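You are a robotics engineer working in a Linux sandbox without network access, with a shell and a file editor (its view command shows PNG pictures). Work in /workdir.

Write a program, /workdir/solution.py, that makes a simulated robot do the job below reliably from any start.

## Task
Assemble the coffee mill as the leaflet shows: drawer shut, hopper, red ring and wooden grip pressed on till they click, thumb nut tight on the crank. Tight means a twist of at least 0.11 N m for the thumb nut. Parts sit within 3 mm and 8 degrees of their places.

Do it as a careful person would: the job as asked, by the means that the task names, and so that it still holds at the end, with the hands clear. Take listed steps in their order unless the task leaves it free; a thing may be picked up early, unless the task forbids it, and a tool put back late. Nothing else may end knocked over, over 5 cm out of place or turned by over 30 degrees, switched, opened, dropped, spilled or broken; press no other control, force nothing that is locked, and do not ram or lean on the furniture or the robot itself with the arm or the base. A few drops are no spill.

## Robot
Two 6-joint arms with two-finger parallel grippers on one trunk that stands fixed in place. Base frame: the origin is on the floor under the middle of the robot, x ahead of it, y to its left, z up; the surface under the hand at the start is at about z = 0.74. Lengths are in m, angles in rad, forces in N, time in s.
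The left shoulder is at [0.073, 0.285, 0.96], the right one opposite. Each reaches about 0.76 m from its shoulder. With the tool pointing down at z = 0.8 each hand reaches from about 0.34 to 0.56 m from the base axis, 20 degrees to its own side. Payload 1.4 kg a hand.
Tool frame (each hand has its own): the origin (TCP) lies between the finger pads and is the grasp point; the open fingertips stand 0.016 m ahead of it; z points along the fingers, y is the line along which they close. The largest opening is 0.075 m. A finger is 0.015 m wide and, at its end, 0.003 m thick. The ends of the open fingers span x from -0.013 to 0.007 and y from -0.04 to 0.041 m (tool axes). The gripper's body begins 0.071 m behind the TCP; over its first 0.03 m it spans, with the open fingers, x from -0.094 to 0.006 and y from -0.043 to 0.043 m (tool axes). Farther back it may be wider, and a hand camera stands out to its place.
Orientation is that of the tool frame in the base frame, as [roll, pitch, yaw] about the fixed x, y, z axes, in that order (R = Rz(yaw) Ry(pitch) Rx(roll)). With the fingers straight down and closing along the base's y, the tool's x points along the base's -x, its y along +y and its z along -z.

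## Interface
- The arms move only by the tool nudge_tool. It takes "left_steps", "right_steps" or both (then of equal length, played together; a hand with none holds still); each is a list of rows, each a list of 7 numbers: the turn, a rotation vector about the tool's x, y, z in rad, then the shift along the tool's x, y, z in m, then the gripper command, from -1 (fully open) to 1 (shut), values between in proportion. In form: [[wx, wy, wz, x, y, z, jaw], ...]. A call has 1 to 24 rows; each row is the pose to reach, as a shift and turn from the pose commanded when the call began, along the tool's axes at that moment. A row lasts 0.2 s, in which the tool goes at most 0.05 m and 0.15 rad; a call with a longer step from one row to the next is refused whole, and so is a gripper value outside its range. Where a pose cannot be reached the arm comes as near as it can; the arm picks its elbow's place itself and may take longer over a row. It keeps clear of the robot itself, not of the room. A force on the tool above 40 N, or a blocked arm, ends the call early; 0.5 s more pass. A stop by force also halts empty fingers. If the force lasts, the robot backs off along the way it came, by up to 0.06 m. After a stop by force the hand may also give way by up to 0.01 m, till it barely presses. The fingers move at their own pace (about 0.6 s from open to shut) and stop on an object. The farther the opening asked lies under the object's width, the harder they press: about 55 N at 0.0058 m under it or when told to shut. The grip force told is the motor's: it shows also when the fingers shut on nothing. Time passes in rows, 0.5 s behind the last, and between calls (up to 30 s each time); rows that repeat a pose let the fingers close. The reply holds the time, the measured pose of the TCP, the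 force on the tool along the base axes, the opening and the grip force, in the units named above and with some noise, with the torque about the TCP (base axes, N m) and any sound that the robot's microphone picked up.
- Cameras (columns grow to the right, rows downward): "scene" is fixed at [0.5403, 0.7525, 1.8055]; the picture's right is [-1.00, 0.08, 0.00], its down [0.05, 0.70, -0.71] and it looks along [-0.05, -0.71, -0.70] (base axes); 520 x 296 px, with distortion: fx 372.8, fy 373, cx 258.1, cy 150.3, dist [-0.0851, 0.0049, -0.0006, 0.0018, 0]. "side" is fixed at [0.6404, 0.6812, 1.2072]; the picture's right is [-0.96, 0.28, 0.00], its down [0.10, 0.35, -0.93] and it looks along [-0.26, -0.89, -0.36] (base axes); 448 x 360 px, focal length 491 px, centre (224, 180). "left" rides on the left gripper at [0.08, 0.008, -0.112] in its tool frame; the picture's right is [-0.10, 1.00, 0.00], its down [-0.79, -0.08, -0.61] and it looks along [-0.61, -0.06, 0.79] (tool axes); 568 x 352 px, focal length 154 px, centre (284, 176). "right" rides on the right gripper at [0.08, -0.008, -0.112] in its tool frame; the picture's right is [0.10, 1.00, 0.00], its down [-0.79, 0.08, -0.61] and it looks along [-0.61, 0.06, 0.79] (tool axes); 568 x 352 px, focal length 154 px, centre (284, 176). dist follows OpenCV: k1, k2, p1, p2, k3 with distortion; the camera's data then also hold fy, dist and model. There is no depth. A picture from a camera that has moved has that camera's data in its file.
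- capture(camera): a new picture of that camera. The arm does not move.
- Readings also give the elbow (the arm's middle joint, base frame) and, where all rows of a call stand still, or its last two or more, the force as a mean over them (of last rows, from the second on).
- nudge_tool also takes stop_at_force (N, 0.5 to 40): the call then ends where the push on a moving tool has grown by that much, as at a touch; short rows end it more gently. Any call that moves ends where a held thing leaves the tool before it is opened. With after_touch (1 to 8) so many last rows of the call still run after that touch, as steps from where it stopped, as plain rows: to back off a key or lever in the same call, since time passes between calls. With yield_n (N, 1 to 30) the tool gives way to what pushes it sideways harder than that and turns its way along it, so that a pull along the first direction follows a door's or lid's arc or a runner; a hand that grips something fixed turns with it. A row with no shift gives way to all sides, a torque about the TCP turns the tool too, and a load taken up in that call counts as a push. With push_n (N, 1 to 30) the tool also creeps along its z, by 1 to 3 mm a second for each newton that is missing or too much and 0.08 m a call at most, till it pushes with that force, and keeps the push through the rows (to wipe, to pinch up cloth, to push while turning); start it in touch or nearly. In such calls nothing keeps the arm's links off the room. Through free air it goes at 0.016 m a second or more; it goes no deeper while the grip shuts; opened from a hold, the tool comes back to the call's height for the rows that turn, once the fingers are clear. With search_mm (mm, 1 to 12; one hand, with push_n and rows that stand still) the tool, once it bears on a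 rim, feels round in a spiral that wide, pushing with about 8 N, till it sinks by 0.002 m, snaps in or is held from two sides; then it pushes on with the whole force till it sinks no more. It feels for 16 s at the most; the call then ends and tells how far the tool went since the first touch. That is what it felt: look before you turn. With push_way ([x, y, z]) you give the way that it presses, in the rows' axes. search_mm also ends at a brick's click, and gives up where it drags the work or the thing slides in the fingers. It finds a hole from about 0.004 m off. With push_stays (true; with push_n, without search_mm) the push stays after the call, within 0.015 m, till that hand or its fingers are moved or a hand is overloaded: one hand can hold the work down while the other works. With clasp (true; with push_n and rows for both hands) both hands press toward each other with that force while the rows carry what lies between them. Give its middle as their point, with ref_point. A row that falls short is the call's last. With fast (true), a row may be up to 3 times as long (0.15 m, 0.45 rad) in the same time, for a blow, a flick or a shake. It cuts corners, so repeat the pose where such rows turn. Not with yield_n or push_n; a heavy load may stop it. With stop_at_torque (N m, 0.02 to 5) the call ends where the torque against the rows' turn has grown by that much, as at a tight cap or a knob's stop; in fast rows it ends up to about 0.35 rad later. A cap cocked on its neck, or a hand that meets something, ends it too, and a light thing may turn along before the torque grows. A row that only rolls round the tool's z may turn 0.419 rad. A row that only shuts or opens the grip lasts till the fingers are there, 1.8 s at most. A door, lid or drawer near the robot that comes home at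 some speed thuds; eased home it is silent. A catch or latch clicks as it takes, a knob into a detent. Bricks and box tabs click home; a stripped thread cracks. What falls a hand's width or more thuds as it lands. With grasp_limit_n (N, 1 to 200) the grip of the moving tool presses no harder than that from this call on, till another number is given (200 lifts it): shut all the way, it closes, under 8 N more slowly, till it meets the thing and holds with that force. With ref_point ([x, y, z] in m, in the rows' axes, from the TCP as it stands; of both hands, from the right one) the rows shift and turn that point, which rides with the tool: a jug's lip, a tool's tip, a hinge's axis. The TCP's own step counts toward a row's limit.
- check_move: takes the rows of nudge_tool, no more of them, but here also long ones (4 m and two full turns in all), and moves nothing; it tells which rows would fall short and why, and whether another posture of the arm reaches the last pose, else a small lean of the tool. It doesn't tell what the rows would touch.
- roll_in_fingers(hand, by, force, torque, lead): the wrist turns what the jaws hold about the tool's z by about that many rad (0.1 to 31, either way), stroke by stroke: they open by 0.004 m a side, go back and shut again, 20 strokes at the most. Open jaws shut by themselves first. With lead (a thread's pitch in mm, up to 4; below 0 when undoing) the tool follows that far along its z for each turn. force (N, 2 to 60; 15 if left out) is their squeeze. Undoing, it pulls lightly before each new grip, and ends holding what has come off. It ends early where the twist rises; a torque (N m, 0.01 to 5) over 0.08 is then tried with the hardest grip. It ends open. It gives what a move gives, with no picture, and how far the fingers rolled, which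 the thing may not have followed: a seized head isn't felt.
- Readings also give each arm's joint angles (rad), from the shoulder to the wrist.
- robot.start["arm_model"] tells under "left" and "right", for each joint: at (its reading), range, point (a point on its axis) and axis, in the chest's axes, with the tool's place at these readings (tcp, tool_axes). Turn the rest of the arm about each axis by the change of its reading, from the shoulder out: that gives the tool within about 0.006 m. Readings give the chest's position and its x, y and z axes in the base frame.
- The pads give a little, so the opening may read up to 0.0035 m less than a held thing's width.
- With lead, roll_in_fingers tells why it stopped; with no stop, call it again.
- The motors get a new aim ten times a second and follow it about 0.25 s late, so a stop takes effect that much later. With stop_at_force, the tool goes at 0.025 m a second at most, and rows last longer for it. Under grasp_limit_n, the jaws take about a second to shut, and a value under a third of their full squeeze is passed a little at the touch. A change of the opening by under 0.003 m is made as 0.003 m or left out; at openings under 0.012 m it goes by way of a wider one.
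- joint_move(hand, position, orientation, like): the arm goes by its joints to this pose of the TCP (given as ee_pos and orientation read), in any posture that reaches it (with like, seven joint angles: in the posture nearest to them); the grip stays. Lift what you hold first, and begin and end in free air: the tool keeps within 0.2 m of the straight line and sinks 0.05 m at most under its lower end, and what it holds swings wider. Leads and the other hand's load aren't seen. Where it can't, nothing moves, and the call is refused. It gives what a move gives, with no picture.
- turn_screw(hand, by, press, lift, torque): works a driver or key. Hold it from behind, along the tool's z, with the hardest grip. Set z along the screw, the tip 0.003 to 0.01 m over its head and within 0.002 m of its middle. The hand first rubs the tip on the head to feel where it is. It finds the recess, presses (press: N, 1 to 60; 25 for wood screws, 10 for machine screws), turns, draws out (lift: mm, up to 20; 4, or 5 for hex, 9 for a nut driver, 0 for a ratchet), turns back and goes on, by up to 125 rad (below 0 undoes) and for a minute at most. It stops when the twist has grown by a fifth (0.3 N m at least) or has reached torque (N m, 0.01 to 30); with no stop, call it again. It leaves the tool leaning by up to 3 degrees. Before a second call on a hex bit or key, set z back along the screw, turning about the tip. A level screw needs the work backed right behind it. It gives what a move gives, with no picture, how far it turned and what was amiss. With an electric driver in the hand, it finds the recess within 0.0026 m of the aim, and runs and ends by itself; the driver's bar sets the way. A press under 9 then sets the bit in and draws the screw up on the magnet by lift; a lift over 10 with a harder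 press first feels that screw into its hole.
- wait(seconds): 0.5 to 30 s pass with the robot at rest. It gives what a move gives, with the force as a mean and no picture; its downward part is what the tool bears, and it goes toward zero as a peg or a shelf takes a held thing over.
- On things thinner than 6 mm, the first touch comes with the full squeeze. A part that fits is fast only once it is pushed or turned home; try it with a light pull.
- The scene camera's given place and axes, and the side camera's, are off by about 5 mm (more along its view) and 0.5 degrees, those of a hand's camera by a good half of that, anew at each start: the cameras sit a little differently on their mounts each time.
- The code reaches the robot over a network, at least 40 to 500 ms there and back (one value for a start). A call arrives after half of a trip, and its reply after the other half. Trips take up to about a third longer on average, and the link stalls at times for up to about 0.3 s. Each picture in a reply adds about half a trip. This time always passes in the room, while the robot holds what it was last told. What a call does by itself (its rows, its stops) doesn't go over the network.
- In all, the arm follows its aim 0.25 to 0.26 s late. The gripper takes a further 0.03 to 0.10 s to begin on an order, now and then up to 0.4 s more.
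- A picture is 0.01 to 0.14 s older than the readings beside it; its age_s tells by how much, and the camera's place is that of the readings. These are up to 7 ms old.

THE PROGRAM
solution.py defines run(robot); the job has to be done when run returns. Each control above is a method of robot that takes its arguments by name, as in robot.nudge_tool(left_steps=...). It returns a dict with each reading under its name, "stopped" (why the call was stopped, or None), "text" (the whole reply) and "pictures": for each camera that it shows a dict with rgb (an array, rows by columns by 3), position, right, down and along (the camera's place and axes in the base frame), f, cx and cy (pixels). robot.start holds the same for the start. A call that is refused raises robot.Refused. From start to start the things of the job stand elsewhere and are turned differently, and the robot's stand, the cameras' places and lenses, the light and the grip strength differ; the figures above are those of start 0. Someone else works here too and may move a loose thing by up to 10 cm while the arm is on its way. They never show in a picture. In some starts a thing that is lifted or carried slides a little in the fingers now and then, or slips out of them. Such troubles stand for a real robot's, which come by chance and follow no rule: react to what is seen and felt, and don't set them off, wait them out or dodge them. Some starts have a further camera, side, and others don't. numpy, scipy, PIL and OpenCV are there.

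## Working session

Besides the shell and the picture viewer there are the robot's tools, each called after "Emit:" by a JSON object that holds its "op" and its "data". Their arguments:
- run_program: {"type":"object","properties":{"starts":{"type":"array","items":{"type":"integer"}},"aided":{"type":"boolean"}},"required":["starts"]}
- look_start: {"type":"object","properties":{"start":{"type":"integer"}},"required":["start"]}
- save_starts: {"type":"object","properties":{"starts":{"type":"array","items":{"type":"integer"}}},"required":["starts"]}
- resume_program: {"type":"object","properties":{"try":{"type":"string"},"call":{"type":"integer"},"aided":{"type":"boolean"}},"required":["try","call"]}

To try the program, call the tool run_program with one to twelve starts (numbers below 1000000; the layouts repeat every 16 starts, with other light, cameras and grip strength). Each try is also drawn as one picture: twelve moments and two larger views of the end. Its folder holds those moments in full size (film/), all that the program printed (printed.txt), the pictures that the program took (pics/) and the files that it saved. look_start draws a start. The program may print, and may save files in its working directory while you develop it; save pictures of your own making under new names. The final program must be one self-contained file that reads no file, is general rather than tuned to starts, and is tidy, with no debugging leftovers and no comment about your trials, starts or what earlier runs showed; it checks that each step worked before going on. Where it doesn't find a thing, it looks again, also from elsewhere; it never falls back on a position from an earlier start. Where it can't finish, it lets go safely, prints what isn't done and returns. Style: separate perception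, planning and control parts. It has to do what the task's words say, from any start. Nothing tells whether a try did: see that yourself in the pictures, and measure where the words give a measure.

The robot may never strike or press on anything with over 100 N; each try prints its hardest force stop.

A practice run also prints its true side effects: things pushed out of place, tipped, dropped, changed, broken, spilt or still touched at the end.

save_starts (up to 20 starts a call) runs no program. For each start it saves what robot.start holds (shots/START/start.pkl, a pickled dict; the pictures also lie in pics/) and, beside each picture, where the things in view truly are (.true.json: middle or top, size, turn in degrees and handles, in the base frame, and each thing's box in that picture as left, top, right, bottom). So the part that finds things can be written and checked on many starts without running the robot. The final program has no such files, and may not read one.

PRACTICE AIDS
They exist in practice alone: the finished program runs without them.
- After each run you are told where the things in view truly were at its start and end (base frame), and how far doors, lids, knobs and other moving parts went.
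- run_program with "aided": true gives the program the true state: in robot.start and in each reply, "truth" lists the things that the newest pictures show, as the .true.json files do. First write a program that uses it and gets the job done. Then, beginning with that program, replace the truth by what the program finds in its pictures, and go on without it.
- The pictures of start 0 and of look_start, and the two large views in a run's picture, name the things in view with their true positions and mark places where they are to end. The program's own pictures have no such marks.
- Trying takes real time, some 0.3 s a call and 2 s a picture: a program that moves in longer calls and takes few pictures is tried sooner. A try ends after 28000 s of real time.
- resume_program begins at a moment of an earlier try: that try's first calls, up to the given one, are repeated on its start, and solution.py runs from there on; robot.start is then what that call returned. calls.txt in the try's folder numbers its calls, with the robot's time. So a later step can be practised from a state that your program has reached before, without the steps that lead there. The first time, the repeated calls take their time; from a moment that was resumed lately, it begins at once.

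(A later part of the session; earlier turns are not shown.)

Emit:
{"op": "run_program", "data": {"starts": [68,78,88,57], "aided": true}}

```text
start 68: the program ran to its end; ended at 1469 s after 656 calls; force stops 0; side effects: mill shaft on the floor; picture: runs/053_start68/film.png
truly, at the start (base frame, m): mill box middle [0.53, -0.003, 0.788], turned -88.0 degrees; grounds drawer middle [0.447, 0.186, 0.762], turned 98.0 degrees; ring burr middle [0.46, 0.307, 0.75], turned -115.0 degrees; burr shaft middle [0.614, 0.134, 0.807], turned -106.0 degrees; crank middle [0.44, -0.232, 0.752], turned 106.0 degrees; bean hopper middle [0.577, -0.263, 0.77], turned 98.0 degrees; grind ring middle [0.354, -0.082, 0.747], turned 65.0 degrees; thumb nut middle [0.745, -0.33, 0.749], turned -114.0 degrees; wooden grip middle [0.417, 0.023, 0.758], turned 68.0 degrees
truly, at the end (base frame, m): mill box middle [0.305, 0.025, 0.788], turned 166.0 degrees; grounds drawer middle [0.31, 0.045, 0.772], turned 166.0 degrees; ring burr middle [0.303, 0.026, 0.834], turned 166.0 degrees; crank middle [0.44, -0.232, 0.752], turned 106.0 degrees; bean hopper middle [0.577, -0.263, 0.77], turned 98.0 degrees; grind ring middle [0.354, -0.082, 0.747], turned 65.0 degrees; thumb nut middle [0.745, -0.33, 0.749], turned -114.0 degrees; wooden grip middle [0.417, 0.023, 0.758], turned 68.0 degrees; shaft block middle [0.594, 0.125, 0.751], turned -109.0 degrees

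start 78: the program ran to its end; ended at 1122 s after 449 calls; force stops 0; side effects: none; picture: runs/053_start78/film.png
truly, at the start (base frame, m): mill box middle [0.596, -0.013, 0.788], turned -180.0 degrees; grounds drawer middle [0.491, 0.134, 0.762], turned 5.0 degrees; ring burr middle [0.401, 0.303, 0.75], turned 146.0 degrees; burr shaft middle [0.62, 0.284, 0.807], turned -125.0 degrees; crank middle [0.475, -0.27, 0.752], turned -152.0 degrees; bean hopper middle [0.601, -0.246, 0.77], turned -24.0 degrees; grind ring middle [0.371, 0.029, 0.747], turned -140.0 degrees; thumb nut middle [0.362, -0.15, 0.749], turned 11.0 degrees; wooden grip middle [0.45, 0.035, 0.758], turned -107.0 degrees; shaft block middle [0.62, 0.284, 0.751], turned -125.0 degrees
truly, at the end (base frame, m): mill box middle [0.304, 0.002, 0.788], turned 150.0 degrees; grounds drawer middle [0.315, 0.019, 0.772], turned 150.0 degrees; ring burr middle [0.304, 0.003, 0.834], turned 150.0 degrees; burr shaft middle [0.178, 0.009, 0.748], turned 14.0 degrees; crank middle [0.475, -0.27, 0.752], turned -152.0 degrees; bean hopper middle [0.601, -0.246, 0.77], turned -24.0 degrees; grind ring middle [0.278, -0.18, 0.747], turned -138.0 degrees; thumb nut middle [0.362, -0.15, 0.749], turned 11.0 degrees; wooden grip middle [0.45, 0.035, 0.758], turned -107.0 degrees; shaft block middle [0.617, 0.284, 0.751], turned -125.0 degrees

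start 88: the program ran to its end; ended at 1226 s after 508 calls; force stops 0; side effects: none; picture: runs/053_start88/film.png
truly, at the start (base frame, m): mill box middle [0.637, 0.136, 0.788], turned 117.0 degrees; grounds drawer middle [0.378, 0.17, 0.762], turned -179.0 degrees; ring burr middle [0.417, 0.397, 0.75], turned -132.0 degrees; burr shaft middle [0.67, 0.292, 0.807], turned -82.0 degrees; crank middle [0.379, -0.004, 0.752], turned 103.0 degrees; bean hopper middle [0.515, -0.042, 0.77], turned -45.0 degrees; grind ring middle [0.509, 0.159, 0.747], turned 137.0 degrees; thumb nut middle [0.609, -0.173, 0.749], turned -37.0 degrees; wooden grip middle [0.391, -0.12, 0.758], turned 161.0 degrees; shaft block middle [0.67, 0.292, 0.751], turned -82.0 degrees
truly, at the end (base frame, m): mill box middle [0.301, 0.002, 0.788], turned 120.0 degrees; grounds drawer middle [0.319, 0.012, 0.772], turned 120.0 degrees; ring burr middle [0.3, 0.001, 0.834], turned 120.0 degrees; burr shaft middle [0.26, 0.088, 0.786], turned -109.0 degrees; crank middle [0.449, -0.263, 0.752], turned 0.0 degrees; bean hopper middle [0.515, -0.042, 0.77], turned -45.0 degrees; grind ring middle [0.509, 0.159, 0.747], turned 137.0 degrees; thumb nut middle [0.609, -0.173, 0.749], turned -37.0 degrees; wooden grip middle [0.391, -0.12, 0.758], turned 161.0 degrees; shaft block middle [0.666, 0.29, 0.751], turned -82.0 degrees

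start 57: the program ran to its end; ended at 1224 s after 481 calls; force stops 0; side effects: none; picture: runs/053_start57/film.png
truly, at the start (base frame, m): mill box middle [0.539, 0.009, 0.788], turned 121.0 degrees; grounds drawer middle [0.502, 0.298, 0.762], turned -49.0 degrees; ring burr middle [0.671, 0.034, 0.75], turned 177.0 degrees; burr shaft middle [0.522, 0.175, 0.807], turned -59.0 degrees; crank middle [0.585, -0.373, 0.752], turned -86.0 degrees; bean hopper middle [0.515, -0.228, 0.77], turned -59.0 degrees; grind ring middle [0.348, -0.022, 0.747], turned -157.0 degrees; thumb nut middle [0.537, -0.352, 0.749], turned 48.0 degrees; wooden grip middle [0.334, -0.178, 0.758], turned -51.0 degrees; shaft block middle [0.522, 0.175, 0.751], turned -59.0 degrees
truly, at the end (base frame, m): mill box middle [0.303, 0.069, 0.788], turned 135.0 degrees; ring burr middle [0.302, 0.07, 0.834], turned 135.0 degrees; burr shaft middle [0.242, 0.134, 0.79], turned -30.0 degrees; crank middle [0.585, -0.373, 0.752], turned -86.0 degrees; bean hopper middle [0.515, -0.228, 0.77], turned -59.0 degrees; grind ring middle [0.348, -0.022, 0.747], turned -157.0 degrees; thumb nut middle [0.537, -0.352, 0.749], turned 48.0 degrees; wooden grip middle [0.334, -0.178, 0.758], turned -51.0 degrees; shaft block middle [0.52, 0.177, 0.751], turned -58.0 degrees
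```

```bash
cd /workdir && for s in 68 78 88 57; do echo == $s; grep -nE "FORCED|after drop|DROPPED|TAKEN|WRITTEN|PRINT|SUNK|inserted|SEATED|Traceback|Error" runs/053_start$s/out.txt | cut -c1-170 | sed -n 1,34p; done
```

```text
== 68
3: 36   TAKEN box e-t [-3.  -4.   0.8] yaw -0 tilt 0/0 foot 0
8: 59 PRINT Setback in trying to shut the drawer: the drawer isn't where it was
11: 69   TAKEN drawer e-t [-1.1 -0.7 -0.4] yaw 0 tilt 0/0 foot 0
15: 86   inserted left 42.6 drawer e-t [-3.5 -0.1 -0.2] yaw -1 tilt 0/0 foot 10
19:110   TAKEN burr e-t [-1.4 -2.6  0.4] yaw 0 tilt 0/0 foot 0
22:130 FORCED DROP burr burr e-t [-3.3 -1.1  0.1] yaw -0 tilt 0/0 foot 101
23:132   after drop w 0.0
24:134   inserted left 0.1 burr e-t [-1.6 -3.6  0.9] yaw -2 tilt 1/0 foot 84
25:139 SEATED burr e-t [-2.5 -0.8  0.1] yaw -1 tilt 1/0 foot 84 match 0.95 [ 0.6 -0.1 83.8]
27:148   TAKEN shaft e-t [-1.5 -3.3  0. ] yaw -2 tilt 0/0 foot 5
38:183 FORCED DROP shaft shaft e-t [-1.5 -2.3 24.2] yaw -15 tilt 0/2 foot 66
39:185   after drop w 4.3
40:190   inserted left 32.3 shaft e-t [-1.5 -3.3 32.1] yaw -0 tilt 1/0 foot 58
41:192   DROPPED? False 4.3
42:192 PRINT Setback in trying to fit the shaft: the shaft doesn't go home
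43:193   DROPPED? False 4.3
54:237   inserted left 32.0 shaft e-t [-2.2 -2.  31.8] yaw -0 tilt 0/2 foot 58
55:239   DROPPED? False 4.3
56:239 PRINT Setback in trying to fit the shaft: the shaft doesn't go home
57:240   DROPPED? False 4.3
70:307   inserted left 39.3 shaft e-t [ 1.6 -7.6 30.1] yaw 1 tilt 3/6 foot 67
71:309   DROPPED? False 4.5
72:309 PRINT Setback in trying to fit the shaft: the shaft doesn't go home
73:310   DROPPED? False 4.5
85:363   inserted left -2.2 shaft e-t [ 28.8 -30.8   8.6] yaw -0 tilt 1/55 foot 63
88:368   WRITTEN OFF shaft 0.09 shaft e-t [ -85.7 -320.9  851.8] yaw 36 tilt 0/96 foot -755
89:368 PRINT Setback in trying to fit the shaft: the shaft isn't on its seat
106:410 PRINT Setback in trying to fit the shaft: not found: shaft
126:446 PRINT Setback in trying to fit the shaft: not found: shaft
142:481 PRINT Setback in trying to fit the shaft: not found: shaft
158:516 PRINT Setback in trying to fit the shaft: not found: shaft
174:551 PRINT Setback in trying to fit the shaft: not found: shaft
190:586 PRINT Setback in trying to fit the shaft: not found: shaft
206:621 PRINT Setback in trying to fit the shaft: not found: shaft
== 78
3: 37   TAKEN ring e-t [-2.8 -0.  -0.3] yaw 0 tilt 0/0 foot 0
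6: 56   TAKEN box e-t [-3.2 -1.6  0.7] yaw -0 tilt 0/0 foot 0
9: 83   TAKEN drawer e-t [-6.5 -0.9 -0.5] yaw 0 tilt 0/0 foot 0
13:105   TAKEN drawer e-t [-4.4 -1.  -0.3] yaw -0 tilt 0/0 foot 0
17:123   inserted left 42.4 drawer e-t [-6.  -0.5  0.3] yaw -0 tilt 0/0 foot 10
21:144   TAKEN burr e-t [-4.2  2.3  0.1] yaw -0 tilt 0/0 foot 0
24:159 FORCED SHORT burr
25:168   DROPPED? True 0.0
26:173 PRINT Setback in trying to fit the burr: the burr has slipped out
27:178 SEATED burr e-t [-5.8 -1.5 -0.6] yaw -2 tilt 1/0 foot 84 match 0.89 [ 0.3  0.  83.1]
29:188   TAKEN shaft e-t [-1.5  0.3 -0.2] yaw 4 tilt 0/0 foot 5
33:216 FORCED DROP shaft shaft e-t [-5.2 -0.9 -0.5] yaw 5 tilt 0/0 foot 90
34:218   after drop w 4.3
35:223   inserted left 31.9 shaft e-t [-4.5 -3.3 31.7] yaw -31 tilt 0/2 foot 58
36:225   DROPPED? False 4.3
37:225 PRINT Setback in trying to fit the shaft: the shaft doesn't go home
38:226   DROPPED? False 4.3
46:244   inserted left 31.1 shaft e-t [-4.2 -2.9 30.9] yaw -29 tilt 0/2 foot 58
47:246   DROPPED? False 4.3
48:246 PRINT Setback in trying to fit the shaft: the shaft doesn't go home
49:247   DROPPED? False 4.3
62:319   inserted left 28.0 shaft e-t [-4.2 -3.8 27.8] yaw -30 tilt 1/1 foot 58
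63:321   DROPPED? False 4.3
64:321 PRINT Setback in trying to fit the shaft: the shaft doesn't go home
65:322   DROPPED? False 4.3
76:364   inserted left -1.5 shaft e-t [ 17.9 -39.2   6.4] yaw -32 tilt 0/55 foot 66
78:369   WRITTEN OFF shaft 0.18 shaft e-t [121.9  -9.9 111.9] yaw -13 tilt 0/96 foot -13
79:369 PRINT Setback in trying to fit the shaft: the shaft isn't on its seat
103:406 PRINT Setback in trying to fit the shaft: not found: shaft
117:442 PRINT Setback in trying to fit the shaft: the shaft is out of reach
118:443 PRINT Setback in trying to fit the shaft: the shaft is out of reach
119:444 PRINT Setback in trying to fit the shaft: the shaft is out of reach
120:445 PRINT Setback in trying to fit the shaft: the shaft is out of reach
121:446 PRINT Setback in trying to fit the shaft: the shaft is out of reach
== 88
3: 36   TAKEN crank e-t [ 1.6 -5.9 -0.2] yaw -1 tilt 0/0 foot 0
7: 57   TAKEN box e-t [ 2.2 -6.5  0.9] yaw -1 tilt 0/0 foot 0
10: 85   TAKEN drawer e-t [-0.8 -4.  -0.4] yaw 1 tilt 0/0 foot 0
14:106   inserted left 44.0 drawer e-t [-0.7 -2.8  0.5] yaw -0 tilt 0/0 foot 10
18:130   TAKEN burr e-t [ 2.1 -3.9  0.1] yaw -1 tilt 0/0 foot 0
21:155 FORCED SHORT burr
22:164   DROPPED? True 0.0
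23:169 PRINT Setback in trying to fit the burr: the burr has slipped out
24:174 SEATED burr e-t [-0.2 -4.2  0.1] yaw -0 tilt 2/0 foot 84 match 0.95 [-0.4  0.5 83.8]
26:185   TAKEN shaft e-t [ 0.9 -5.4 -0. ] yaw 0 tilt 0/0 foot 5
30:206 FORCED DROP shaft shaft e-t [ 0.1 -5.2 -0. ] yaw 0 tilt 0/1 foot 90
31:208   after drop w 4.3
32:213   inserted left 32.0 shaft e-t [ 0.2 -6.2 31.8] yaw -0 tilt 0/1 foot 58
33:215   DROPPED? False 4.3
34:215 PRINT Setback in trying to fit the shaft: the shaft doesn't go home
35:216   DROPPED? False 4.3
44:237   inserted left 31.9 shaft e-t [ 1.  -6.6 31.6] yaw -0 tilt 0/1 foot 58
45:239   DROPPED? False 4.3
46:239 PRINT Setback in trying to fit the shaft: the shaft doesn't go home
47:240   DROPPED? False 4.3
60:311   inserted left 29.8 shaft e-t [ 3.3 -7.5 29.5] yaw -0 tilt 1/1 foot 58
61:313   DROPPED? False 4.3
62:313 PRINT Setback in trying to fit the shaft: the shaft doesn't go home
63:314   DROPPED? False 4.3
76:372   inserted left -0.3 shaft e-t [ 20.1 -39.8  12.3] yaw -1 tilt 1/50 foot 58
78:377   WRITTEN OFF shaft 0.10 shaft e-t [ 40.7 -91.9  73.6] yaw -41 tilt 0/43 foot -10
79:377 PRINT Setback in trying to fit the shaft: the shaft isn't on its seat
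87:399 PRINT Setback in trying to fit the shaft: the box isn't where it was
95:414 PRINT Setback in trying to fit the shaft: the box isn't where it was
103:429 PRINT Setback in trying to fit the shaft: the box isn't where it was
112:444 PRINT Setback in trying to fit the shaft: the box isn't where it was
119:459 PRINT Setback in trying to fit the shaft: the box isn't where it was
126:474 PRINT Setback in trying to fit the shaft: the box isn't where it was
134:489 PRINT Setback in trying to fit the shaft: the box isn't where it was
== 57
3: 35   TAKEN box e-t [-1.3  3.1  0.4] yaw 0 tilt 0/0 foot 0
6: 61   TAKEN drawer e-t [-4.5  4.7 -0.3] yaw 1 tilt 0/0 foot 0
9: 84   TAKEN drawer e-t [-2.7  4.4 -0.3] yaw 1 tilt 0/0 foot 0
13:105   inserted left 42.1 drawer e-t [-2.5  5.6  0.2] yaw 0 tilt 1/1 foot 9
23:127 PRINT Setback in trying to fit the burr: the burr isn't where it was
31:147   TAKEN burr e-t [-0.5  5.4  0.1] yaw 1 tilt 0/0 foot 0
34:171   TAKEN burr e-t [-2.4  5.   0.2] yaw 1 tilt 0/0 foot 0
37:193 FORCED SHORT burr
38:202   DROPPED? True 0.0
39:207 PRINT Setback in trying to fit the burr: the burr has slipped out
40:212 SEATED burr e-t [-2.5  2.4 -0.8] yaw 1 tilt 2/0 foot 84 match 0.86 [-0.1 -0.3 82.9]
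44:221   TAKEN shaft e-t [-1.   3.8 -0.1] yaw 1 tilt 0/0 foot 5
49:244 FORCED DROP shaft shaft e-t [-1.5  3.   0.2] yaw 1 tilt 0/0 foot 90
50:246   after drop w 6.8
51:251   inserted left 31.3 shaft e-t [-1.3  3.1 31.1] yaw 1 tilt 0/1 foot 58
52:253   DROPPED? False 6.8
53:253 PRINT Setback in trying to fit the shaft: the shaft doesn't go home
54:254   DROPPED? False 6.8
67:321   inserted left 34.6 shaft e-t [ 6.8 -6.2 27.1] yaw -14 tilt 4/18 foot 64
68:323   DROPPED? False 6.8
69:323 PRINT Setback in trying to fit the shaft: the shaft doesn't go home
70:324   DROPPED? False 6.8
82:369   inserted left 18.3 shaft e-t [ 18.8 -16.4  14.9] yaw -5 tilt 1/49 foot 71
83:371   DROPPED? False 6.8
84:371 PRINT Setback in trying to fit the shaft: the shaft doesn't go home
85:372   DROPPED? False 6.8
94:397   inserted left -0.4 shaft e-t [ 20.2 -18.   11.1] yaw -2 tilt 2/55 foot 59
95:399   DROPPED? False 6.8
96:399 PRINT Setback in trying to fit the shaft: the shaft doesn't go home
97:400   DROPPED? False 6.8
106:422   inserted left -2.4 shaft e-t [ 20.4 -19.6   9.1] yaw 0 tilt 1/59 foot 63
108:427   WRITTEN OFF shaft 0.17 shaft e-t [ 59.1 -62.2  69.5] yaw -45 tilt 0/38 foot -7
109:427 PRINT Setback in trying to fit the shaft: the shaft isn't on its seat
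133:474 PRINT Setback in trying to fit the shaft: the shaft is out of reach
```

```bash
cd /workdir && grep -h "lifted w" runs/053_start*/out.txt runs/04[0-9]_start*/out.txt runs/036_start*/out.txt 2>/dev/null | awk '{print $5, $4}' | sort | uniq -c | awk '{a[$2]=a[$2]" "$3"x"$1} END{for(k in a) print k, a[k]}' | cut -c1-400; cat src/b_shapes.py | sed -n 1,120p
```

```text
burr  36.3x2 36.4x4 36.5x10 36.6x1 36.7x4 37.3x1 37.4x11 37.5x2 37.6x3 37.7x1
shaft  4.3x8 4.5x1 6.6x4 6.7x2 6.8x14 6.9x6 7.0x8 7.2x1
nut  21.8x3 21.9x1 22.0x5 22.1x2 22.2x4 22.3x7 22.4x10 22.6x1
hopper  16.4x9 16.5x16 16.6x6 17.7x2 4.2x1 5.2x1
ring  26.9x1 27.1x1 27.3x1 27.4x1 27.8x1 27.9x1 28.0x1 28.1x1 28.3x2 28.4x1 28.5x2 28.6x3 28.7x3 28.8x5 28.9x2 29.0x1 29.2x2 29.3x5
box  52.7x1 52.8x11 52.9x9 53.0x12 53.1x5 53.2x1 54.5x1 54.7x5 54.8x2
drawer  11.1x4 11.2x47 11.3x23 11.4x1 3.1x1 3.2x4 3.3x1
crank  10.7x1 10.8x8 10.9x24 11.0x3 11.1x5 11.2x1 5.1x4
grip  28.1x1 28.6x4 28.7x4 28.8x8 28.9x7 29.0x3
# ======================================================================================
# Geometry: the things and the hands (origin in the middle of the foot, z up)
# ======================================================================================

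CRANK_LENGTH = 70.1
SHAPES = {
    "box": Shape(
        block(63.7, 63.7, (0.5, 9.8), WALNUT, 2.3),
        block((-54, -33.2), 54, (9.8, 72), CHERRY, 0.5),
        block((33.2, 54), 54, (9.8, 72), CHERRY, 0.5),
        block(33.2, 54, (50.3, 72), CHERRY),
        block(33.2, (45, 54), (9.8, 50.3), CHERRY),
        block(58, 58, (72, 84.4), LID, 2.3),
        Lathe([(19.9, 84.4), (27.4, 84.4), (27.4, 95.9), (19.9, 95.9)], IRON, slot=11)),
    "drawer": Shape(
        block((-31.7, -28.3), (-32.8, 59.2), (0, 39.6), BEECH, 0.5),
        block((28.3, 31.7), (-32.8, 59.2), (0, 39.6), BEECH, 0.5),
        block(28.3, (55.5, 59.2), (0, 39.6), BEECH, 0.5),
        block(28.3, (-32.8, -29.4), (0, 39.6), BEECH, 0.5),
        block(28.3, (-29.4, 55.5), (0, 4.5), BEECH),
        block(38.3, (-41, -32.8), (0.3, 45.4), WALNUT, 1),
        Lathe([(0, -59.8), (7.3, -59.8), (8.6, -57.5), (8.6, -52.4), (3.7, -48.9), (3.7, -41), (0, -41)],
              BRASS, (0, 0, 24.9), rot_x(-np.pi / 2))),
    "burr": Shape(
        Lathe([(13.6, 0.5), (18.8, 0.5), (18.8, 19.9), (13.6, 19.9)], STEEL),
        Lathe([(12.5, 0.5), (13.6, 0.5), (13.6, 19.9)], IRON),
        block((-25.6, -18), 3.9, (0.5, 9.6), STEEL),
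        block((18, 25.6), 3.9, (0.5, 9.6), STEEL),
        shade=[drum(12.5, (0.5, 1), IRON)]),
    "shaft": Shape(
        drum(3.9, (0, 19.2), STEEL),
        Lathe([(0, 19.2), (12.2, 19.2), (4.9, 46.1), (0, 46.1)], IRON),
        drum(3.9, (46.1, 99.8), STEEL),
        block(2.6, 2.6, (99.8, 110.5), STEEL),
        Lathe([(0, 110.5), (2.2, 110.5), (2.2, 121.5), (1.5, 123.4), (0, 123.4)], STEEL)),
    "stand": Shape(block(27.3, 27.3, (0.5, 24.1), WALNUT, 2.3)),
    "hopper": Shape(
        Lathe([(0, 0.5), (30.7, 0.5), (29.6, 20.6), (45.8, 51.5), (42.6, 52.6), (14, 24), (0, 24)], BRASS),
        block(44.5, 4.6, (51.8, 56.2), IRON),
        drum(8.8, (48, 61.1), IRON)),
    "ring": Shape(Lathe([(4.3, 0.3), (14.9, 0.3), (14.9, 13), (4.3, 13)], RED)),
    "crank": Shape(
        drum(9, (0.3, 10), IRON),
        drum(7.8, (0.3, 10), IRON, (CRANK_LENGTH, 0, 0)),
        block((0, CRANK_LENGTH), 5.6, (3.7, 8.6), IRON),
        drum(2.9, (10, 23.5), STEEL, (CRANK_LENGTH, 0, 0))),
    "nut": Shape(Lathe([(0, 0.3), (11.8, 0.3), (11.8, 11.6), (9.9, 16.5), (5, 18.6), (0, 19)], BRASS),
                 drum(3, (0.2, 1), IRON)),
    "grip": Shape(Lathe([(0, 0.3), (10.8, 0.3), (10.8, 15.7), (14.8, 24), (13.9, 31), (6, 36.3), (0, 36)], CHERRY)),
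}
WEIGHT = {"box": 8.6, "drawer": 0.6, "burr": 0.8, "shaft": 0.7, "hopper": 1.5, "ring": 0.1, "crank": 0.5, "nut": 0.4,
          "grip": 0.1}
ROUND, TWO_ENDED = ("shaft", "ring", "nut", "grip"), ("burr", "hopper")
SHAFT_IN_STAND = shift([0, 0, 5 * MM])

# How parts come to rest when they fall over (degrees): the lean, the spins that look different,
# and the lean at which the part has to be let go to tip back to the rest before.
Rest = namedtuple("Rest", "lean spins tipping")
TOPPLED = {"shaft": [(95.6, [0], 0)], "grip": [(80.5, [0], 12)], "ring": [(90, [0], 22)],
           "hopper": [(73.5, [0, 45, 90, 135], 6), (180, [0], 92)], "nut": [(90, [0], 22), (180, [0], 98)],
           "burr": [(90, [55, 90, 125], 22), (180, [0], 106)],
           "crank": [(90, [90, -90], 52), (170, [180], 76)]}
RESTS = {name: [Rest(*(np.multiply(angles, DEG) for angles in rest)) for rest in [(0, [0], 0), *TOPPLED.get(name, [])]]
         for name in SHAPES}


def nearest_rest(name, lean):
    return min(RESTS[name], key=lambda rest: abs(rest.lean - lean))


def foot_height(name, R):
    """How high the origin is when the thing touches a plane with these axes."""
    return -(R[..., 2, :] @ SHAPES[name].corners.T).min(-1) * (lean_of(R) > 0.01)


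def resting(name, lean=0.0, spin=0.0):
    """The pose in which a thing rests on a plane, with its middle over the origin."""
    R = rot_y(lean) @ rot_z(spin)
    return pose(R, (R @ SHAPES[name].middle) * [-1, -1, 0] + np.multiply.outer(foot_height(name, R), UP))


def settled(name, T):
    """The pose that a thing takes when it is let go on the table at T."""
    R = rot_exp(unit(np.cross(UP, T[:3, 2])) * (nearest_rest(name, lean_of(T)).lean - lean_of(T))) @ T[:3, :3]
    return pose(R, [*T[:2, 3], TABLE_Z + foot_height(name, R)])


# The leaflet leans back from its lower edge. Its pictures: to the right and up from the middle of that edge.
LEAFLET_SLOPE = rot_x(62 * DEG)
LEAFLET = Shape(Hull([(x, y, z) for x in (-215, 215) for y, z in ((-5, 0), (140, 272), (195, 0))], TABLE))
LEAFLET_PICTURES = [[(-153, 220), (-52, 219), (49, 206), (149, 209)], [(-150, 122), (-50, 111), (51, 120), (157, 104)],
                    [(-176, 25), (-23, 38), (124, 49)]]

# Cross-sections of a finger: z, then x of its front and back, then y of its inside and outside.
FINGER_SECTIONS = [(16, 5.5, -3, 0.4, 3.1), (0, 5.9, -13.7, -0.4, 5.3), (-20, 7.4, -31.3, 0.8, 9.6),
                   (-42, 6.7, -48.8, 1.7, 19.8), (-58, 8.3, -76, 2.3, 24.3)]


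def finger_shape(side):
    rims = [[(x, side * y, z) for x in (front, back) for y in ys] for z, front, back, *ys in FINGER_SECTIONS]
    return Shape(*[Hull(a + b, FINGER) for a, b in zip(rims, rims[1:])],
                 block((-93, 7), (side * 3, side * 24), (-70, -57), ROBOT))


FINGERS = {side: finger_shape(side) for side in (-1, 1)}
PALM = Shape(block((-96, 2), 46, (-94, -66), ROBOT), drum(33, (-200, -94), ROBOT, (-44, 0, 0)),
             block((-92, -70), 20, (-115, -94), ROBOT))
HAND_CAMERA = Shape(block((-15, 85), 14, (-134, -122), ROBOT), block((80, 109), 22, (-143, -114), ROBOT))
WRIST_MOTORS = Shape(block((-35, 108), 40, (-35, 90), ROBOT))
LIMB = Shape(drum(45, (-40, 295), ROBOT))
TRUNK = Shape(block((-100, 150), 430, (810, 900), ROBOT), drum(35, (900, 1500), ROBOT),
              drum(55, (900, 1010), ROBOT, (60, 300, 0)), drum(55, (900, 1010), ROBOT, (60, -300, 0)))


def hand_shapes(tool, opening):
    """Both fingers, the palm and the camera, for one or many tool poses."""
    half = np.multiply.outer(opening, [0, 0.5, 0])
    return [(shape, tool @ shift(side * half)) for side, shape in FINGERS.items()] + [(PALM, tool), (HAND_CAMERA, tool)]
```

```bash
cd /workdir && cat src/e_planning.py | sed -n 1,175p; cat src/f_control.py
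```

```text
# ======================================================================================
# Planning: grasps
# ======================================================================================

# Where a part may be held (mm, degrees). The fingertips go up to `bite` beyond the point and stay above
# `floor`. The part can be fitted to the mill if the tool's tilt is under `fitting_tilt`, else only carried.
# With `rim`, the hand is rolled a quarter turn and pinches the near side of a rim of that radius.
# Fingers that close ASKEW on flat sides turn the part into line with them.
# SIDEWAYS and OVERTURNED tilts are for toppled parts.
TILTS, SIDEWAYS, OVERTURNED = np.r_[-66:42:6, 42:54:2, 54:67:3], np.r_[-140:-66:6, 72:147:6], np.r_[132:235:6]
Grip = namedtuple("Grip", "point floor headings width opening cost fitting_tilt bite tilts rim",
                  defaults=(0, 14, TILTS, 0))
ALL_ROUND = np.arange(0, 360, 15)
ALONG_X, ALONG_Y, ASKEW = (0, 180), (90, 270), (15, 30, 150, 165, 195, 210, 330, 345)
ABOUT_X, NEAR_X, NEAR_Y = (ALL_ROUND[np.abs(wrap(ALL_ROUND - way, 180)) < span]
                           for way, span in ((0, 20), (0, 65), (90, 65)))
GRIPS = {
    "box": [Grip((0, 0, 91), 86, NEAR_X, 54.8, 75, 0)],
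    "drawer": [*(Grip((x, -35.2, 33), 22, ALONG_X, 11.6, 30, 0, 40) for x in (-17, 17)),
               *(Grip((x, y, 34), 18, ALONG_Y, 4, 26, cost) for x in (-30, 30) for y, cost in ((5, 0.3), (48, 0.8))),
               *(Grip((x, 57.5, 34), 18, ALONG_X, 4, 26, 0.7) for x in (-15, 15))],
    "burr": [Grip((0, 0, 16.5), 12, NEAR_X, 37.6, 58, 0, 55), Grip((0, 0, 17.5), 12, ALL_ROUND, 37.6, 58, 1, 0, 4),
             Grip((0, 0, 12), 0, NEAR_X, 37.6, 58, 2, 0, 4, SIDEWAYS),
             Grip((0, 0, 5), -99, ALONG_Y, 51.2, 66, 2, 0, 4, SIDEWAYS),
             Grip((0, 0, 8), -99, NEAR_X, 37.6, 58, 2, 0, 4, OVERTURNED)],
    "shaft": [Grip((0, 0, 84), 60, ALL_ROUND, 8, 32, 0, 65),
              *(Grip((0, 0, z), -99, ALONG_X, 8, 24, 0.5, 70, 4.5, np.r_[TILTS, SIDEWAYS]) for z in (58, 72)),
              Grip((0, 0, 62), -99, (-10, 10, 170, 190), 8, 20, 1.5, 0, 4, np.r_[TILTS, SIDEWAYS])],
    "hopper": [Grip((0, 0, 55), 42, ALONG_X, 17.4, 38, 0, 35), Grip((0, 0, 55), 42, ASKEW, 17.4, 38, 0.5),
               Grip((-21, 0, 55), 46, (0,), 9.4, 28, 1), Grip((21, 0, 55), 46, (180,), 9.4, 28, 1),
               Grip((0, 0, 48.5), 30, NEAR_Y, 4, 26, 2, 0, 11, np.arange(30, 53, 3), 42.3),
               Grip((0, 0, 10), -99, ALL_ROUND, 60.5, 75, 2, 0, 8, OVERTURNED)],
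    "ring": [Grip((0, 0, 7), 2, ALL_ROUND, 29, 50, 0, 35, 10), Grip((0, 0, 10), 2, ALL_ROUND, 29, 50, 1, 0, 4),
             Grip((0, 0, 7), -99, ABOUT_X, 29, 44, 1.5, 0, 4, SIDEWAYS)],
    "crank": [Grip((0, 0, 6), 2, ALONG_X, 18.6, 40, 0.3, 40), Grip((20, 0, 7), 2, ALONG_X, 11.4, 34, 0, 40),
              Grip((35, 0, 7), 2, ASKEW, 11.4, 38, 0.6), Grip((35, 0, 6.1), -99, NEAR_Y, 4.9, 18, 2, 0, 3, [90], 1),
              Grip((42, 0, 6), -99, ALONG_X, 11.4, 34, 2, 0, 4, OVERTURNED)],
    "nut": [Grip((0, 0, 7), 2.5, ALL_ROUND, 23.4, 44, 0, 1, 9), Grip((0, 0, 9), 2.5, ALL_ROUND, 23.4, 44, 1, 0, 4),
            Grip((0, 0, 7), -99, ABOUT_X, 23.4, 38, 1.5, 0, 4, SIDEWAYS),
            Grip((0, 0, 6), -99, ALL_ROUND, 23.4, 38, 1.5, 0, 4, OVERTURNED)],
    "grip": [Grip((0, 0, 26), 14, ALL_ROUND, 29.8, 50, 0, 35, 11), Grip((0, 0, 26), 14, ALL_ROUND, 29.8, 50, 1, 0, 5),
             Grip((0, 0, 26), -99, ABOUT_X, 29.8, 44, 1.5, 0, 5, SIDEWAYS)],
}
Grasp = namedtuple("Grasp", "approach tool width opening cost fits")

# The outermost corners of one half of the shut hand, and the part of the opening by which each moves out.
HAND_CORNERS = np.array([*((x * MM, y * MM, z * MM, 0.5) for z, *xs, _, y in FINGER_SECTIONS[::4] for x in xs),
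                         (-0.1, 0.05, -0.062, 0), (0.006, 0.05, -0.062, 0), (0.113, 0.025, -0.11, 0)])


def grasps_of(name):
    """Tool poses in the part's frame, before and after the fingers close, at which the open hand clears the part."""
    found = []
    for grip in GRIPS[name]:
        heading, tilt, roll = np.multiply(grid(grip.headings, grip.tilts, [-90, 90] if grip.rim else [0]), DEG)
        depth = grip.point[2] - grip.floor - 5.5 * np.abs(np.sin(tilt))
        overlap = np.clip(depth / np.maximum(np.cos(tilt), 0.1), 4, grip.bite)
        lift = np.maximum(overlap * np.cos(tilt) - depth, 0)
        R = tool_axes(0 * tilt, tilt) @ rot_z(roll)
        hand = pose(R, (np.outer(lift, UP) - (16 - overlap)[:, None] * R[..., 2] - [grip.rim, 0, 0]) * MM)
        approach, tool = (pose(rot_z(turn), np.array(grip.point) * MM) @ hand
                          for turn in (heading, heading - wrap(heading, np.pi) * (grip.headings is ASKEW)))
        cost = grip.cost + 20 * (tilt - tilt.min()) ** 2 * (grip.rim > 0)
        found.append([approach, tool, *np.outer([grip.width * MM, grip.opening * MM], np.ones(len(R))), cost,
                      np.abs(tilt) < grip.fitting_tilt * DEG])
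    grasps = Grasp(*map(np.concatenate, zip(*found)))
    clear = gaps(hand_shapes(grasps.approach, grasps.opening), [(SHAPES[name], np.eye(4))], 3 * MM) > 1.4 * MM
    return Grasp(*(a[clear] for a in grasps))


# ======================================================================================
# Planning: transfers, paths and viewpoints
# ======================================================================================

class Setback(Exception):
    """A step didn't go as planned."""


class NoWay(Setback):
    """No plan was found, or the arm couldn't follow it."""


Transfer = namedtuple("Transfer", "cost hand grasp goal")
LEAST_ROOM, TRAVEL_GAP, ARM_GAP, HOLD_GAP, RAKE_GAPS = 0.09, 30 * MM, 15 * MM, 5 * MM, (2 * MM, 24 * MM)
LIFT, RAKE_WAY, NEARLY_SHUT, DEAD_END = 40 * MM, 70 * MM, 4 * MM, 10.0
REST = np.array([-0.1, 0.0, 1.7, 1.15, np.pi / 2, 0.0])
BACK_OFF = shift([0, 0, -40 * MM])
DRAWER_MOUTH = shift(np.array([0, -135, 11]) * MM)
BOX_ROOM, DRAWER_ROOM = Shape(block(78, 78, (-9, 99), TABLE)), Shape(block(54, (-205, 0), (-9, 99), TABLE))


def rooms_against(name):
    """The spaces round the box that this thing has to stay out of."""
    return [BOX_ROOM] if name == "drawer" else [BOX_ROOM, DRAWER_ROOM]


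def raised(T, height):
    return shift(np.multiply.outer(height, UP)) @ T


def within_limits(q, room=LEAST_ROOM):
    return np.clip(q, JOINT_LOW + room, JOINT_HIGH - room)


def joint_line(hand, start, end, step):
    """Joint vectors after `start` up to `end`, between which no part of the hand goes much over `step`."""
    T = forward(hand, np.linspace(start, end, 9))
    way = norm(np.diff(apply(T, np.array([[0, 0, 0], [0.1, 0, -0.13], [-0.1, 0, -0.1]])), axis=0)).max() * 8
    return np.linspace(start, end, int(way / step) + 2)[1:]


class Planner:
    """Chooses how to move, from what the world is believed to be."""

    def __init__(self, world):
        self.world = world
        self.random = np.random.default_rng(0)
        self.grasps = {name: grasps_of(name) for name in GRIPS}
        self.ways_barred = Counter()

    def clearance(self, hand, q, opening, without=(), load=None, other_parked=False, keep_clear=()):
        """For a stack of joint readings: how near the arm and its load come to anything."""
        world = self.world
        moving = world.arm_shapes(hand, q, opening)[:-1]
        if load:
            moving.append((SHAPES[load], moving[2][1] @ inv(world.tool(hand)) @ world.pose(load)))
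        fixed = world.thing_bodies([*without, *(world.group(load) if load else [])]) + [(TRUNK, np.eye(4)), *keep_clear]
        other = world.arm_shapes(OTHER[hand], REST, FULL_OPENING) if other_parked else world.arm_bodies(OTHER[hand])
        spare = ARM_GAP if other_parked else 0
        gap = np.minimum(gaps(moving, fixed, TRAVEL_GAP), gaps(moving, other, TRAVEL_GAP + spare) - spare)
        heights = [(T[:, 2, :3] @ shape.corners.T).min(1) + T[:, 2, 3] - TABLE_Z for shape, T in moving]
        return np.min([gap, *heights[2 if without else 0:]], axis=0)

    def reach_costs(self, name, hand, tools, rise, steepness=1.0):
        """For tool poses by place and grasp: how awkward it is for the arm to hold the part there and `rise` above."""
        grasps = self.grasps[name]
        q, above = (self.world.joints_for(hand, T) for T in (tools, raised(tools, rise)))
        room = np.minimum(joint_room(q), joint_room(above))
        tilt = np.arctan2(-tools[..., 2, 0], -tools[..., 2, 2])
        cost = 2 * steepness * (tilt - 0.2) ** 2 + 0.15 * q[..., 5] ** 2 + 4 * np.maximum(0.25 - room, 0) + grasps.cost
        along_x, along_y, along_z, height = np.moveaxis(tools[..., 2, :], -1, 0)
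        slopes = np.stack([along_x, -np.abs(along_y), along_z, -np.abs(along_y) * grasps.opening], -1)
        over_table = height + (slopes @ HAND_CORNERS.T).min(-1) > TABLE_Z + 0.7 * MM
        return np.where((room > LEAST_ROOM) & over_table, cost, np.inf)

    def crowding_costs(self, name, hand, tools, rise, costs, touching=()):
        """Adds to these costs for how near the hand comes to other things."""
        costs, ignored = costs.copy(), [*self.world.group(name), *touching]
        place, grasp = np.nonzero(np.isfinite(costs))
        if len(place):
            tools, opening = tools[place, grasp], self.grasps[name].opening[grasp]
            _, first, same = np.unique(tools.reshape(-1, 16).round(4) + 0.0, True, True, axis=0)
            gap = np.min([self.clearance(hand, self.world.joints_for(hand, raised(tools[first], height)),
                                         opening[first], ignored, other_parked=True)
                          for height in (0, rise)], axis=0)
            costs[place, grasp] += np.where(gap > HOLD_GAP, 2 * (1 - gap / TRAVEL_GAP) ** 3, np.inf)[same.ravel()]
        return costs

    def holding(self, name, places):
        return places[:, None] @ self.grasps[name].tool

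    def fitting_costs(self, name, places, rise, touching=(), hands=HANDS):
        tools, costs = self.holding(name, places), {}
        for hand in HANDS:
            reach = np.where(self.grasps[name].fits & (hand in hands),
                             self.reach_costs(name, hand, tools, rise, 3), np.inf)
            costs[hand] = self.crowding_costs(name, hand, tools, rise, reach, touching)
        return costs

    def pick_costs(self, name):
        """By hand and grasp. For a part that is held already, only the present grasp counts."""
        world, grasps, holder = self.world, self.grasps[name], self.world.holder(name)
        if holder:
            miss = (np.abs((world.pose(name) @ grasps.tool - world.tool(holder)) * [1, 1, 1, 50]).sum((1, 2))

# ======================================================================================
# Control
# ======================================================================================

STIFFNESS = np.array([80.0, 80, 80, 10, 10, 10])
FRICTION_LAG = np.array([0.005, 0.015, 0.008, 0.009, 0.007, 0.006])
SHAKE = FRICTION_LAG * [1, 1, -1, -1, -1, 1]
ROW_SHIFT, ROW_TURN, ROWS_PER_CALL = 0.048, 0.145, 24
GENTLE_SQUEEZE, FULL_SQUEEZE = 15, 200


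class Arm:
    """Drives one arm by joint vectors. The joints are springs with dry friction."""

    def __init__(self, robot, world, hand, arms):
        self.robot, self.world, self.hand, self.arms = robot, world, hand, arms
        self.aim = self.q
        self.droop = np.zeros(6)
        self.jaw, self.squeeze, self.load = -1.0, FULL_SQUEEZE, 0.0
        self.heard, self.heard_a_pop = "", False

    @property
    def q(self):
        return self.world.links[self.hand].q

    @property
    def tool(self):
        return self.world.tool(self.hand)

    @property
    def opening(self):
        return self.world.opening[self.hand]

    def joints_for(self, T):
        return self.world.joints_for(self.hand, T)

    def rows_between(self, start, end, pace):
        step = difference(forward(self.hand, end), forward(self.hand, start))
        if norm(step[:3]) < pace * ROW_SHIFT and norm(step[3:]) < pace * ROW_TURN:
            return [end]
        return self.rows_between(start, (start + end) / 2, pace) + self.rows_between((start + end) / 2, end, pace)

    def play(self, aims, fast=False):
        """Commands these joint vectors, one to a row."""
        aims = [self.aim, *within_limits(np.array(aims), 0.06)]
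        aims = [q for pair in zip(aims, aims[1:]) for q in self.rows_between(*pair, 3 if fast else 1)]
        for batch in batches(aims, ROWS_PER_CALL):
            steps = inv(forward(self.hand, self.aim)) @ forward(self.hand, batch)
            rows = np.c_[rot_log(steps[:, :3, :3]), steps[:, :3, 3], np.full(len(batch), self.jaw)].round(9)
            reply = self.robot.nudge_tool(**{self.hand + "_steps": rows.tolist()}, fast=fast,
                                          grasp_limit_n=self.squeeze)
            self.world.take_readings(reply)
            self.heard += reply["text"]
            self.heard_a_pop |= "pop" in reply["text"]
            self.aim = batch[-1]
            if reply["stopped"]:
                for arm in self.arms.values():
                    arm.aim = arm.q
                raise Setback(reply["stopped"])
            if "out of reach" in reply["text"]:
                self.world.take_readings(self.robot.wait(seconds=1.5))
                self.aim = self.aims_for(self.q)
                raise NoWay("the %s arm fell short" % self.hand)

    def set_jaw(self, width, squeeze=FULL_SQUEEZE):
        self.jaw, self.squeeze = 1 - 2 * min(width / FULL_OPENING, 1), squeeze

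    def open_to(self, width, squeeze=FULL_SQUEEZE):
        self.set_jaw(width, squeeze)
        self.play([self.aim] * 2)

    def strain(self, q, force):
        """How far the aims have to lie beyond the joints for the tool to push with this force."""
        work = forward(self.hand, q[..., None, :] + 1e-6 * np.eye(7, 6, -1))[..., :3, 3] @ force
        return (work[..., 1:] - work[..., :1]) * 1e6 / STIFFNESS

    def aims_for(self, q):
        return q + self.droop + self.strain(q, self.load * UP)

    def follow(self, waypoints, step):
        ends = [self.q, *waypoints]
        self.play(self.aims_for(np.vstack([joint_line(self.hand, a, b, step) for a, b in zip(ends, ends[1:])]
                                          + ends[-1:])))

    def leading_aims(self, tools, force=0 * UP):
        """Aims that take the tool through these poses: each is ahead of its joint by the lag of friction."""
        q, leads = self.joints_for(np.array(tools)), [0]
        for step in np.diff(np.vstack([self.q, q]), axis=0):
            leads.append(np.clip(leads[-1] + 2 * step, -0.8 * FRICTION_LAG, 0.8 * FRICTION_LAG))
        return self.aims_for(q) + leads[1:] + self.strain(q, force)

    def slide(self, T, step=8 * MM, force=0 * UP):
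        """Moves the tool along a straight line."""
        way = difference(T, self.tool)
        parts = np.linspace(0, 1, int(max(norm(way[:3]), 0.1 * norm(way[3:])) / step) + 2)[1:]
        self.play(self.leading_aims([twisted(self.tool, part * way) for part in parts], force))

    def push(self, q, force):
        """Builds up a force on what the tool touches with the joints at q."""
        self.play(np.linspace(self.aim, self.aims_for(q) + self.strain(q, force), 5)[1:])

    def press_home(self):
        """Presses down, harder and harder, till it clicks; tells whether it did."""
        q, height = self.q, self.tool[2, 3]
        for force in range(4, 37, 4):
            if "snap" not in self.heard and self.tool[2, 3] > height - 9 * MM:
                self.push(q, -force * UP)
        self.push(q, -2 * UP)
        return "snap" in self.heard

    def bear(self, load):
        """Takes up a weight, or gives it over, without moving."""
        self.load = load
        self.push(self.q, 0 * UP)

    def settle(self, T, tolerance, tries=4):
        """Shakes the joints out of their friction till the tool rests at T; tells how far off it is."""
        q = self.joints_for(T)
        for _ in range(tries):
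            if self.miss(T) < tolerance:
                break
            fading = np.r_[np.linspace(1.6, 0.5, 14) * (-1) ** np.arange(14), 0]
            self.play(self.aims_for(q) + fading[:, None] * SHAKE)
            self.droop = np.clip(self.droop + 0.6 * (q - self.q), -0.03, 0.03)
        return self.miss(T)

    def miss(self, T):
        return norm(difference(T, self.tool) * [1, 1, 0.7, 0.05, 0.05, 0.05])
```

```bash
cd /workdir && sed -n 27,62p runs/053_start68/out.txt | cut -c1-190; echo; sed -n 29,50p runs/053_start78/out.txt | cut -c1-190; echo; sed -n 44,68p runs/053_start57/out.txt | cut -c1-190; grep -n "_SEEN" src/*.py | head -5
```

```text
148   TAKEN shaft e-t [-1.5 -3.3  0. ] yaw -2 tilt 0/0 foot 5
152   look left shaft 0.17
152   lifted w 6.7 shaft e-t [ 1.2 -4.9 24.4] yaw -14 tilt 0/1 foot 18
156   look left right shaft 0.23
159   look left right shaft 0.21
159   aligned [-0.1 -0.6  1.9] shaft e-t [-1.9 -2.6 23.7] yaw -15 tilt 0/3 foot 89 box e-t [-2.8 -1.2  0.3] y
162   look left right shaft 0.35
169   look left right shaft 0.46
173   look left right shaft 0.43
179   look left right shaft 0.35
183   aligned [ 0.5 -0.3  0.4] shaft e-t [-1.5 -2.3 24.2] yaw -15 tilt 0/2 foot 66 box e-t [-2.8 -1.2  0.3] y
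183 FORCED DROP shaft shaft e-t [-1.5 -2.3 24.2] yaw -15 tilt 0/2 foot 66
185   after drop w 4.3
190   inserted left 32.3 shaft e-t [-1.5 -3.3 32.1] yaw -0 tilt 1/0 foot 58
192   DROPPED? False 4.3
192 PRINT Setback in trying to fit the shaft: the shaft doesn't go home
193   DROPPED? False 4.3
195 PICK shaft left cost 0.6 tilt 30 width 8 from [303.3  24.7] goal [302.2  23.8 798.1] yaw -45
196   lifted w 4.3 shaft e-t [-0.5 -1.9 32.3] yaw 0 tilt 1/0 foot 161
200   look left right shaft 0.17
203   look left right shaft 0.18
203   aligned [ 1.1 -1.2  1.4] shaft e-t [-0.8 -3.1 32.3] yaw 1 tilt 0/0 foot 81 box e-t [-2.8 -1.3  0.3] y
206   look left right shaft 0.34
213   look left right shaft 0.36
220   look left right shaft 0.37
227   look left right shaft 0.38
232   aligned [ 1.  -0.3  0.5] shaft e-t [-0.9 -2.2 32.3] yaw 0 tilt 0/1 foot 58 box e-t [-2.8 -1.3  0.3] y
237   inserted left 32.0 shaft e-t [-2.2 -2.  31.8] yaw -0 tilt 0/2 foot 58
239   DROPPED? False 4.3
239 PRINT Setback in trying to fit the shaft: the shaft doesn't go home
240   DROPPED? False 4.3
242 PICK shaft left cost 0.6 tilt 30 width 8 from [290.4  35.5] goal [302.2  23.7 798.1] yaw -45
243   lifted w 4.3 shaft e-t [-0.  -1.4 32.4] yaw 0 tilt 3/1 foot 150
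247   look left right shaft 0.17
254   look left right shaft 0.21
261   look left right shaft 0.24

188   TAKEN shaft e-t [-1.5  0.3 -0.2] yaw 4 tilt 0/0 foot 5
193   lifted w 6.9 shaft e-t [-2.6 -1.5 -0.2] yaw 3 tilt 1/0 foot 46
201   aligned [ 0.3 -0.1 -0.9] shaft e-t [-5.  -1.1 -0.1] yaw 4 tilt 0/0 foot 111 box e-t [-5.4 -0.9  0.3] y
216   aligned [-0.1  0.1 -0.4] shaft e-t [-5.2 -0.9 -0.5] yaw 5 tilt 0/0 foot 90 box e-t [-5.1 -0.8  0.3] y
216 FORCED DROP shaft shaft e-t [-5.2 -0.9 -0.5] yaw 5 tilt 0/0 foot 90
218   after drop w 4.3
223   inserted left 31.9 shaft e-t [-4.5 -3.3 31.7] yaw -31 tilt 0/2 foot 58
225   DROPPED? False 4.3
225 PRINT Setback in trying to fit the shaft: the shaft doesn't go home
226   DROPPED? False 4.3
228 PICK shaft left cost 0.3 tilt 24 width 8 from [298.9  -1.4] goal [299.9  -1.8 798.1] yaw -90
229   lifted w 4.3 shaft e-t [-5.6 -2.7 32. ] yaw -31 tilt 0/2 foot 159
233   look left right shaft 0.20
236   look left right shaft 0.15
236   aligned [0.2 0.  1.2] shaft e-t [-3.9 -2.6 32. ] yaw -31 tilt 0/2 foot 81 box e-t [-5.1 -0.7  0.3] y
239   look left right shaft 0.28
239   aligned [-0.1  0.5  0.6] shaft e-t [-4.3 -3.2 31.4] yaw -30 tilt 0/2 foot 59 box e-t [-5.1 -0.7  0.3] y
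244   inserted left 31.1 shaft e-t [-4.2 -2.9 30.9] yaw -29 tilt 0/2 foot 58
246   DROPPED? False 4.3
246 PRINT Setback in trying to fit the shaft: the shaft doesn't go home
247   DROPPED? False 4.3
249 PICK shaft left cost 0.3 tilt 24 width 8 from [299.   -0.7] goal [299.9  -1.7 798.1] yaw -90

221   TAKEN shaft e-t [-1.   3.8 -0.1] yaw 1 tilt 0/0 foot 5
225   look left drawer 0.19
225   lifted w 6.8 shaft e-t [0.1 3.5 0.7] yaw 2 tilt 0/0 foot 43
232   aligned [-0.8 -0.8  1. ] shaft e-t [-1.6  2.7 -0.3] yaw 1 tilt 0/0 foot 113 box e-t [-1.8  2.5  0.2] y
244   aligned [ 0.5  0.5 -0.5] shaft e-t [-1.5  3.   0.2] yaw 1 tilt 0/0 foot 90 box e-t [-1.8  2.6  0.2] y
244 FORCED DROP shaft shaft e-t [-1.5  3.   0.2] yaw 1 tilt 0/0 foot 90
246   after drop w 6.8
251   inserted left 31.3 shaft e-t [-1.3  3.1 31.1] yaw 1 tilt 0/1 foot 58
253   DROPPED? False 6.8
253 PRINT Setback in trying to fit the shaft: the shaft doesn't go home
254   DROPPED? False 6.8
256 PICK shaft left cost 0.0 tilt 12 width 8 from [300.9  72.9] goal [301.2  71.6 798. ] yaw 15
257   lifted w 6.8 shaft e-t [-0.2  3.9 31.2] yaw 1 tilt 0/1 foot 159
261   look left right shaft 0.16
268   look left right burr 0.54 shaft 0.16
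275   look left right shaft 0.19
282   look left right shaft 0.24
287   aligned [ 0.9 -1.1  4.6] shaft e-t [-1.5  4.  31.3] yaw 0 tilt 1/3 foot 85 box e-t [-1.8  2.7  0.2] y
290   look left right shaft 0.24
297   look left right shaft 0.22
304   look left right shaft 0.17
311   look left right shaft 0.18
316   aligned [ 19.2 -19.6   3.1] shaft e-t [ 7.8 -6.3 27.6] yaw -13 tilt 5/18 foot 64 box e-t [-1.8  2.8  0.1] y
321   inserted left 34.6 shaft e-t [ 6.8 -6.2 27.1] yaw -14 tilt 4/18 foot 64
323   DROPPED? False 6.8
src/c_tracking.py:181:WELL_SEEN, FEW_POINTS = 0.5, 14
src/c_tracking.py:449:            missing = {name for name in names if matches.get(name, 1) < WELL_SEEN}
src/d_finding.py:260:HARDLY_SEEN, SURELY_SEEN, CHANCE_EDGES = 0.4, 0.7, 5
src/d_finding.py:282:            if self.matches.get(name, 1) < SURELY_SEEN and (world.holder(name) or name in world.loose()):
src/d_finding.py:292:            if self.matches.get(name, 1) < HARDLY_SEEN and self.is_gone(name, views):
```

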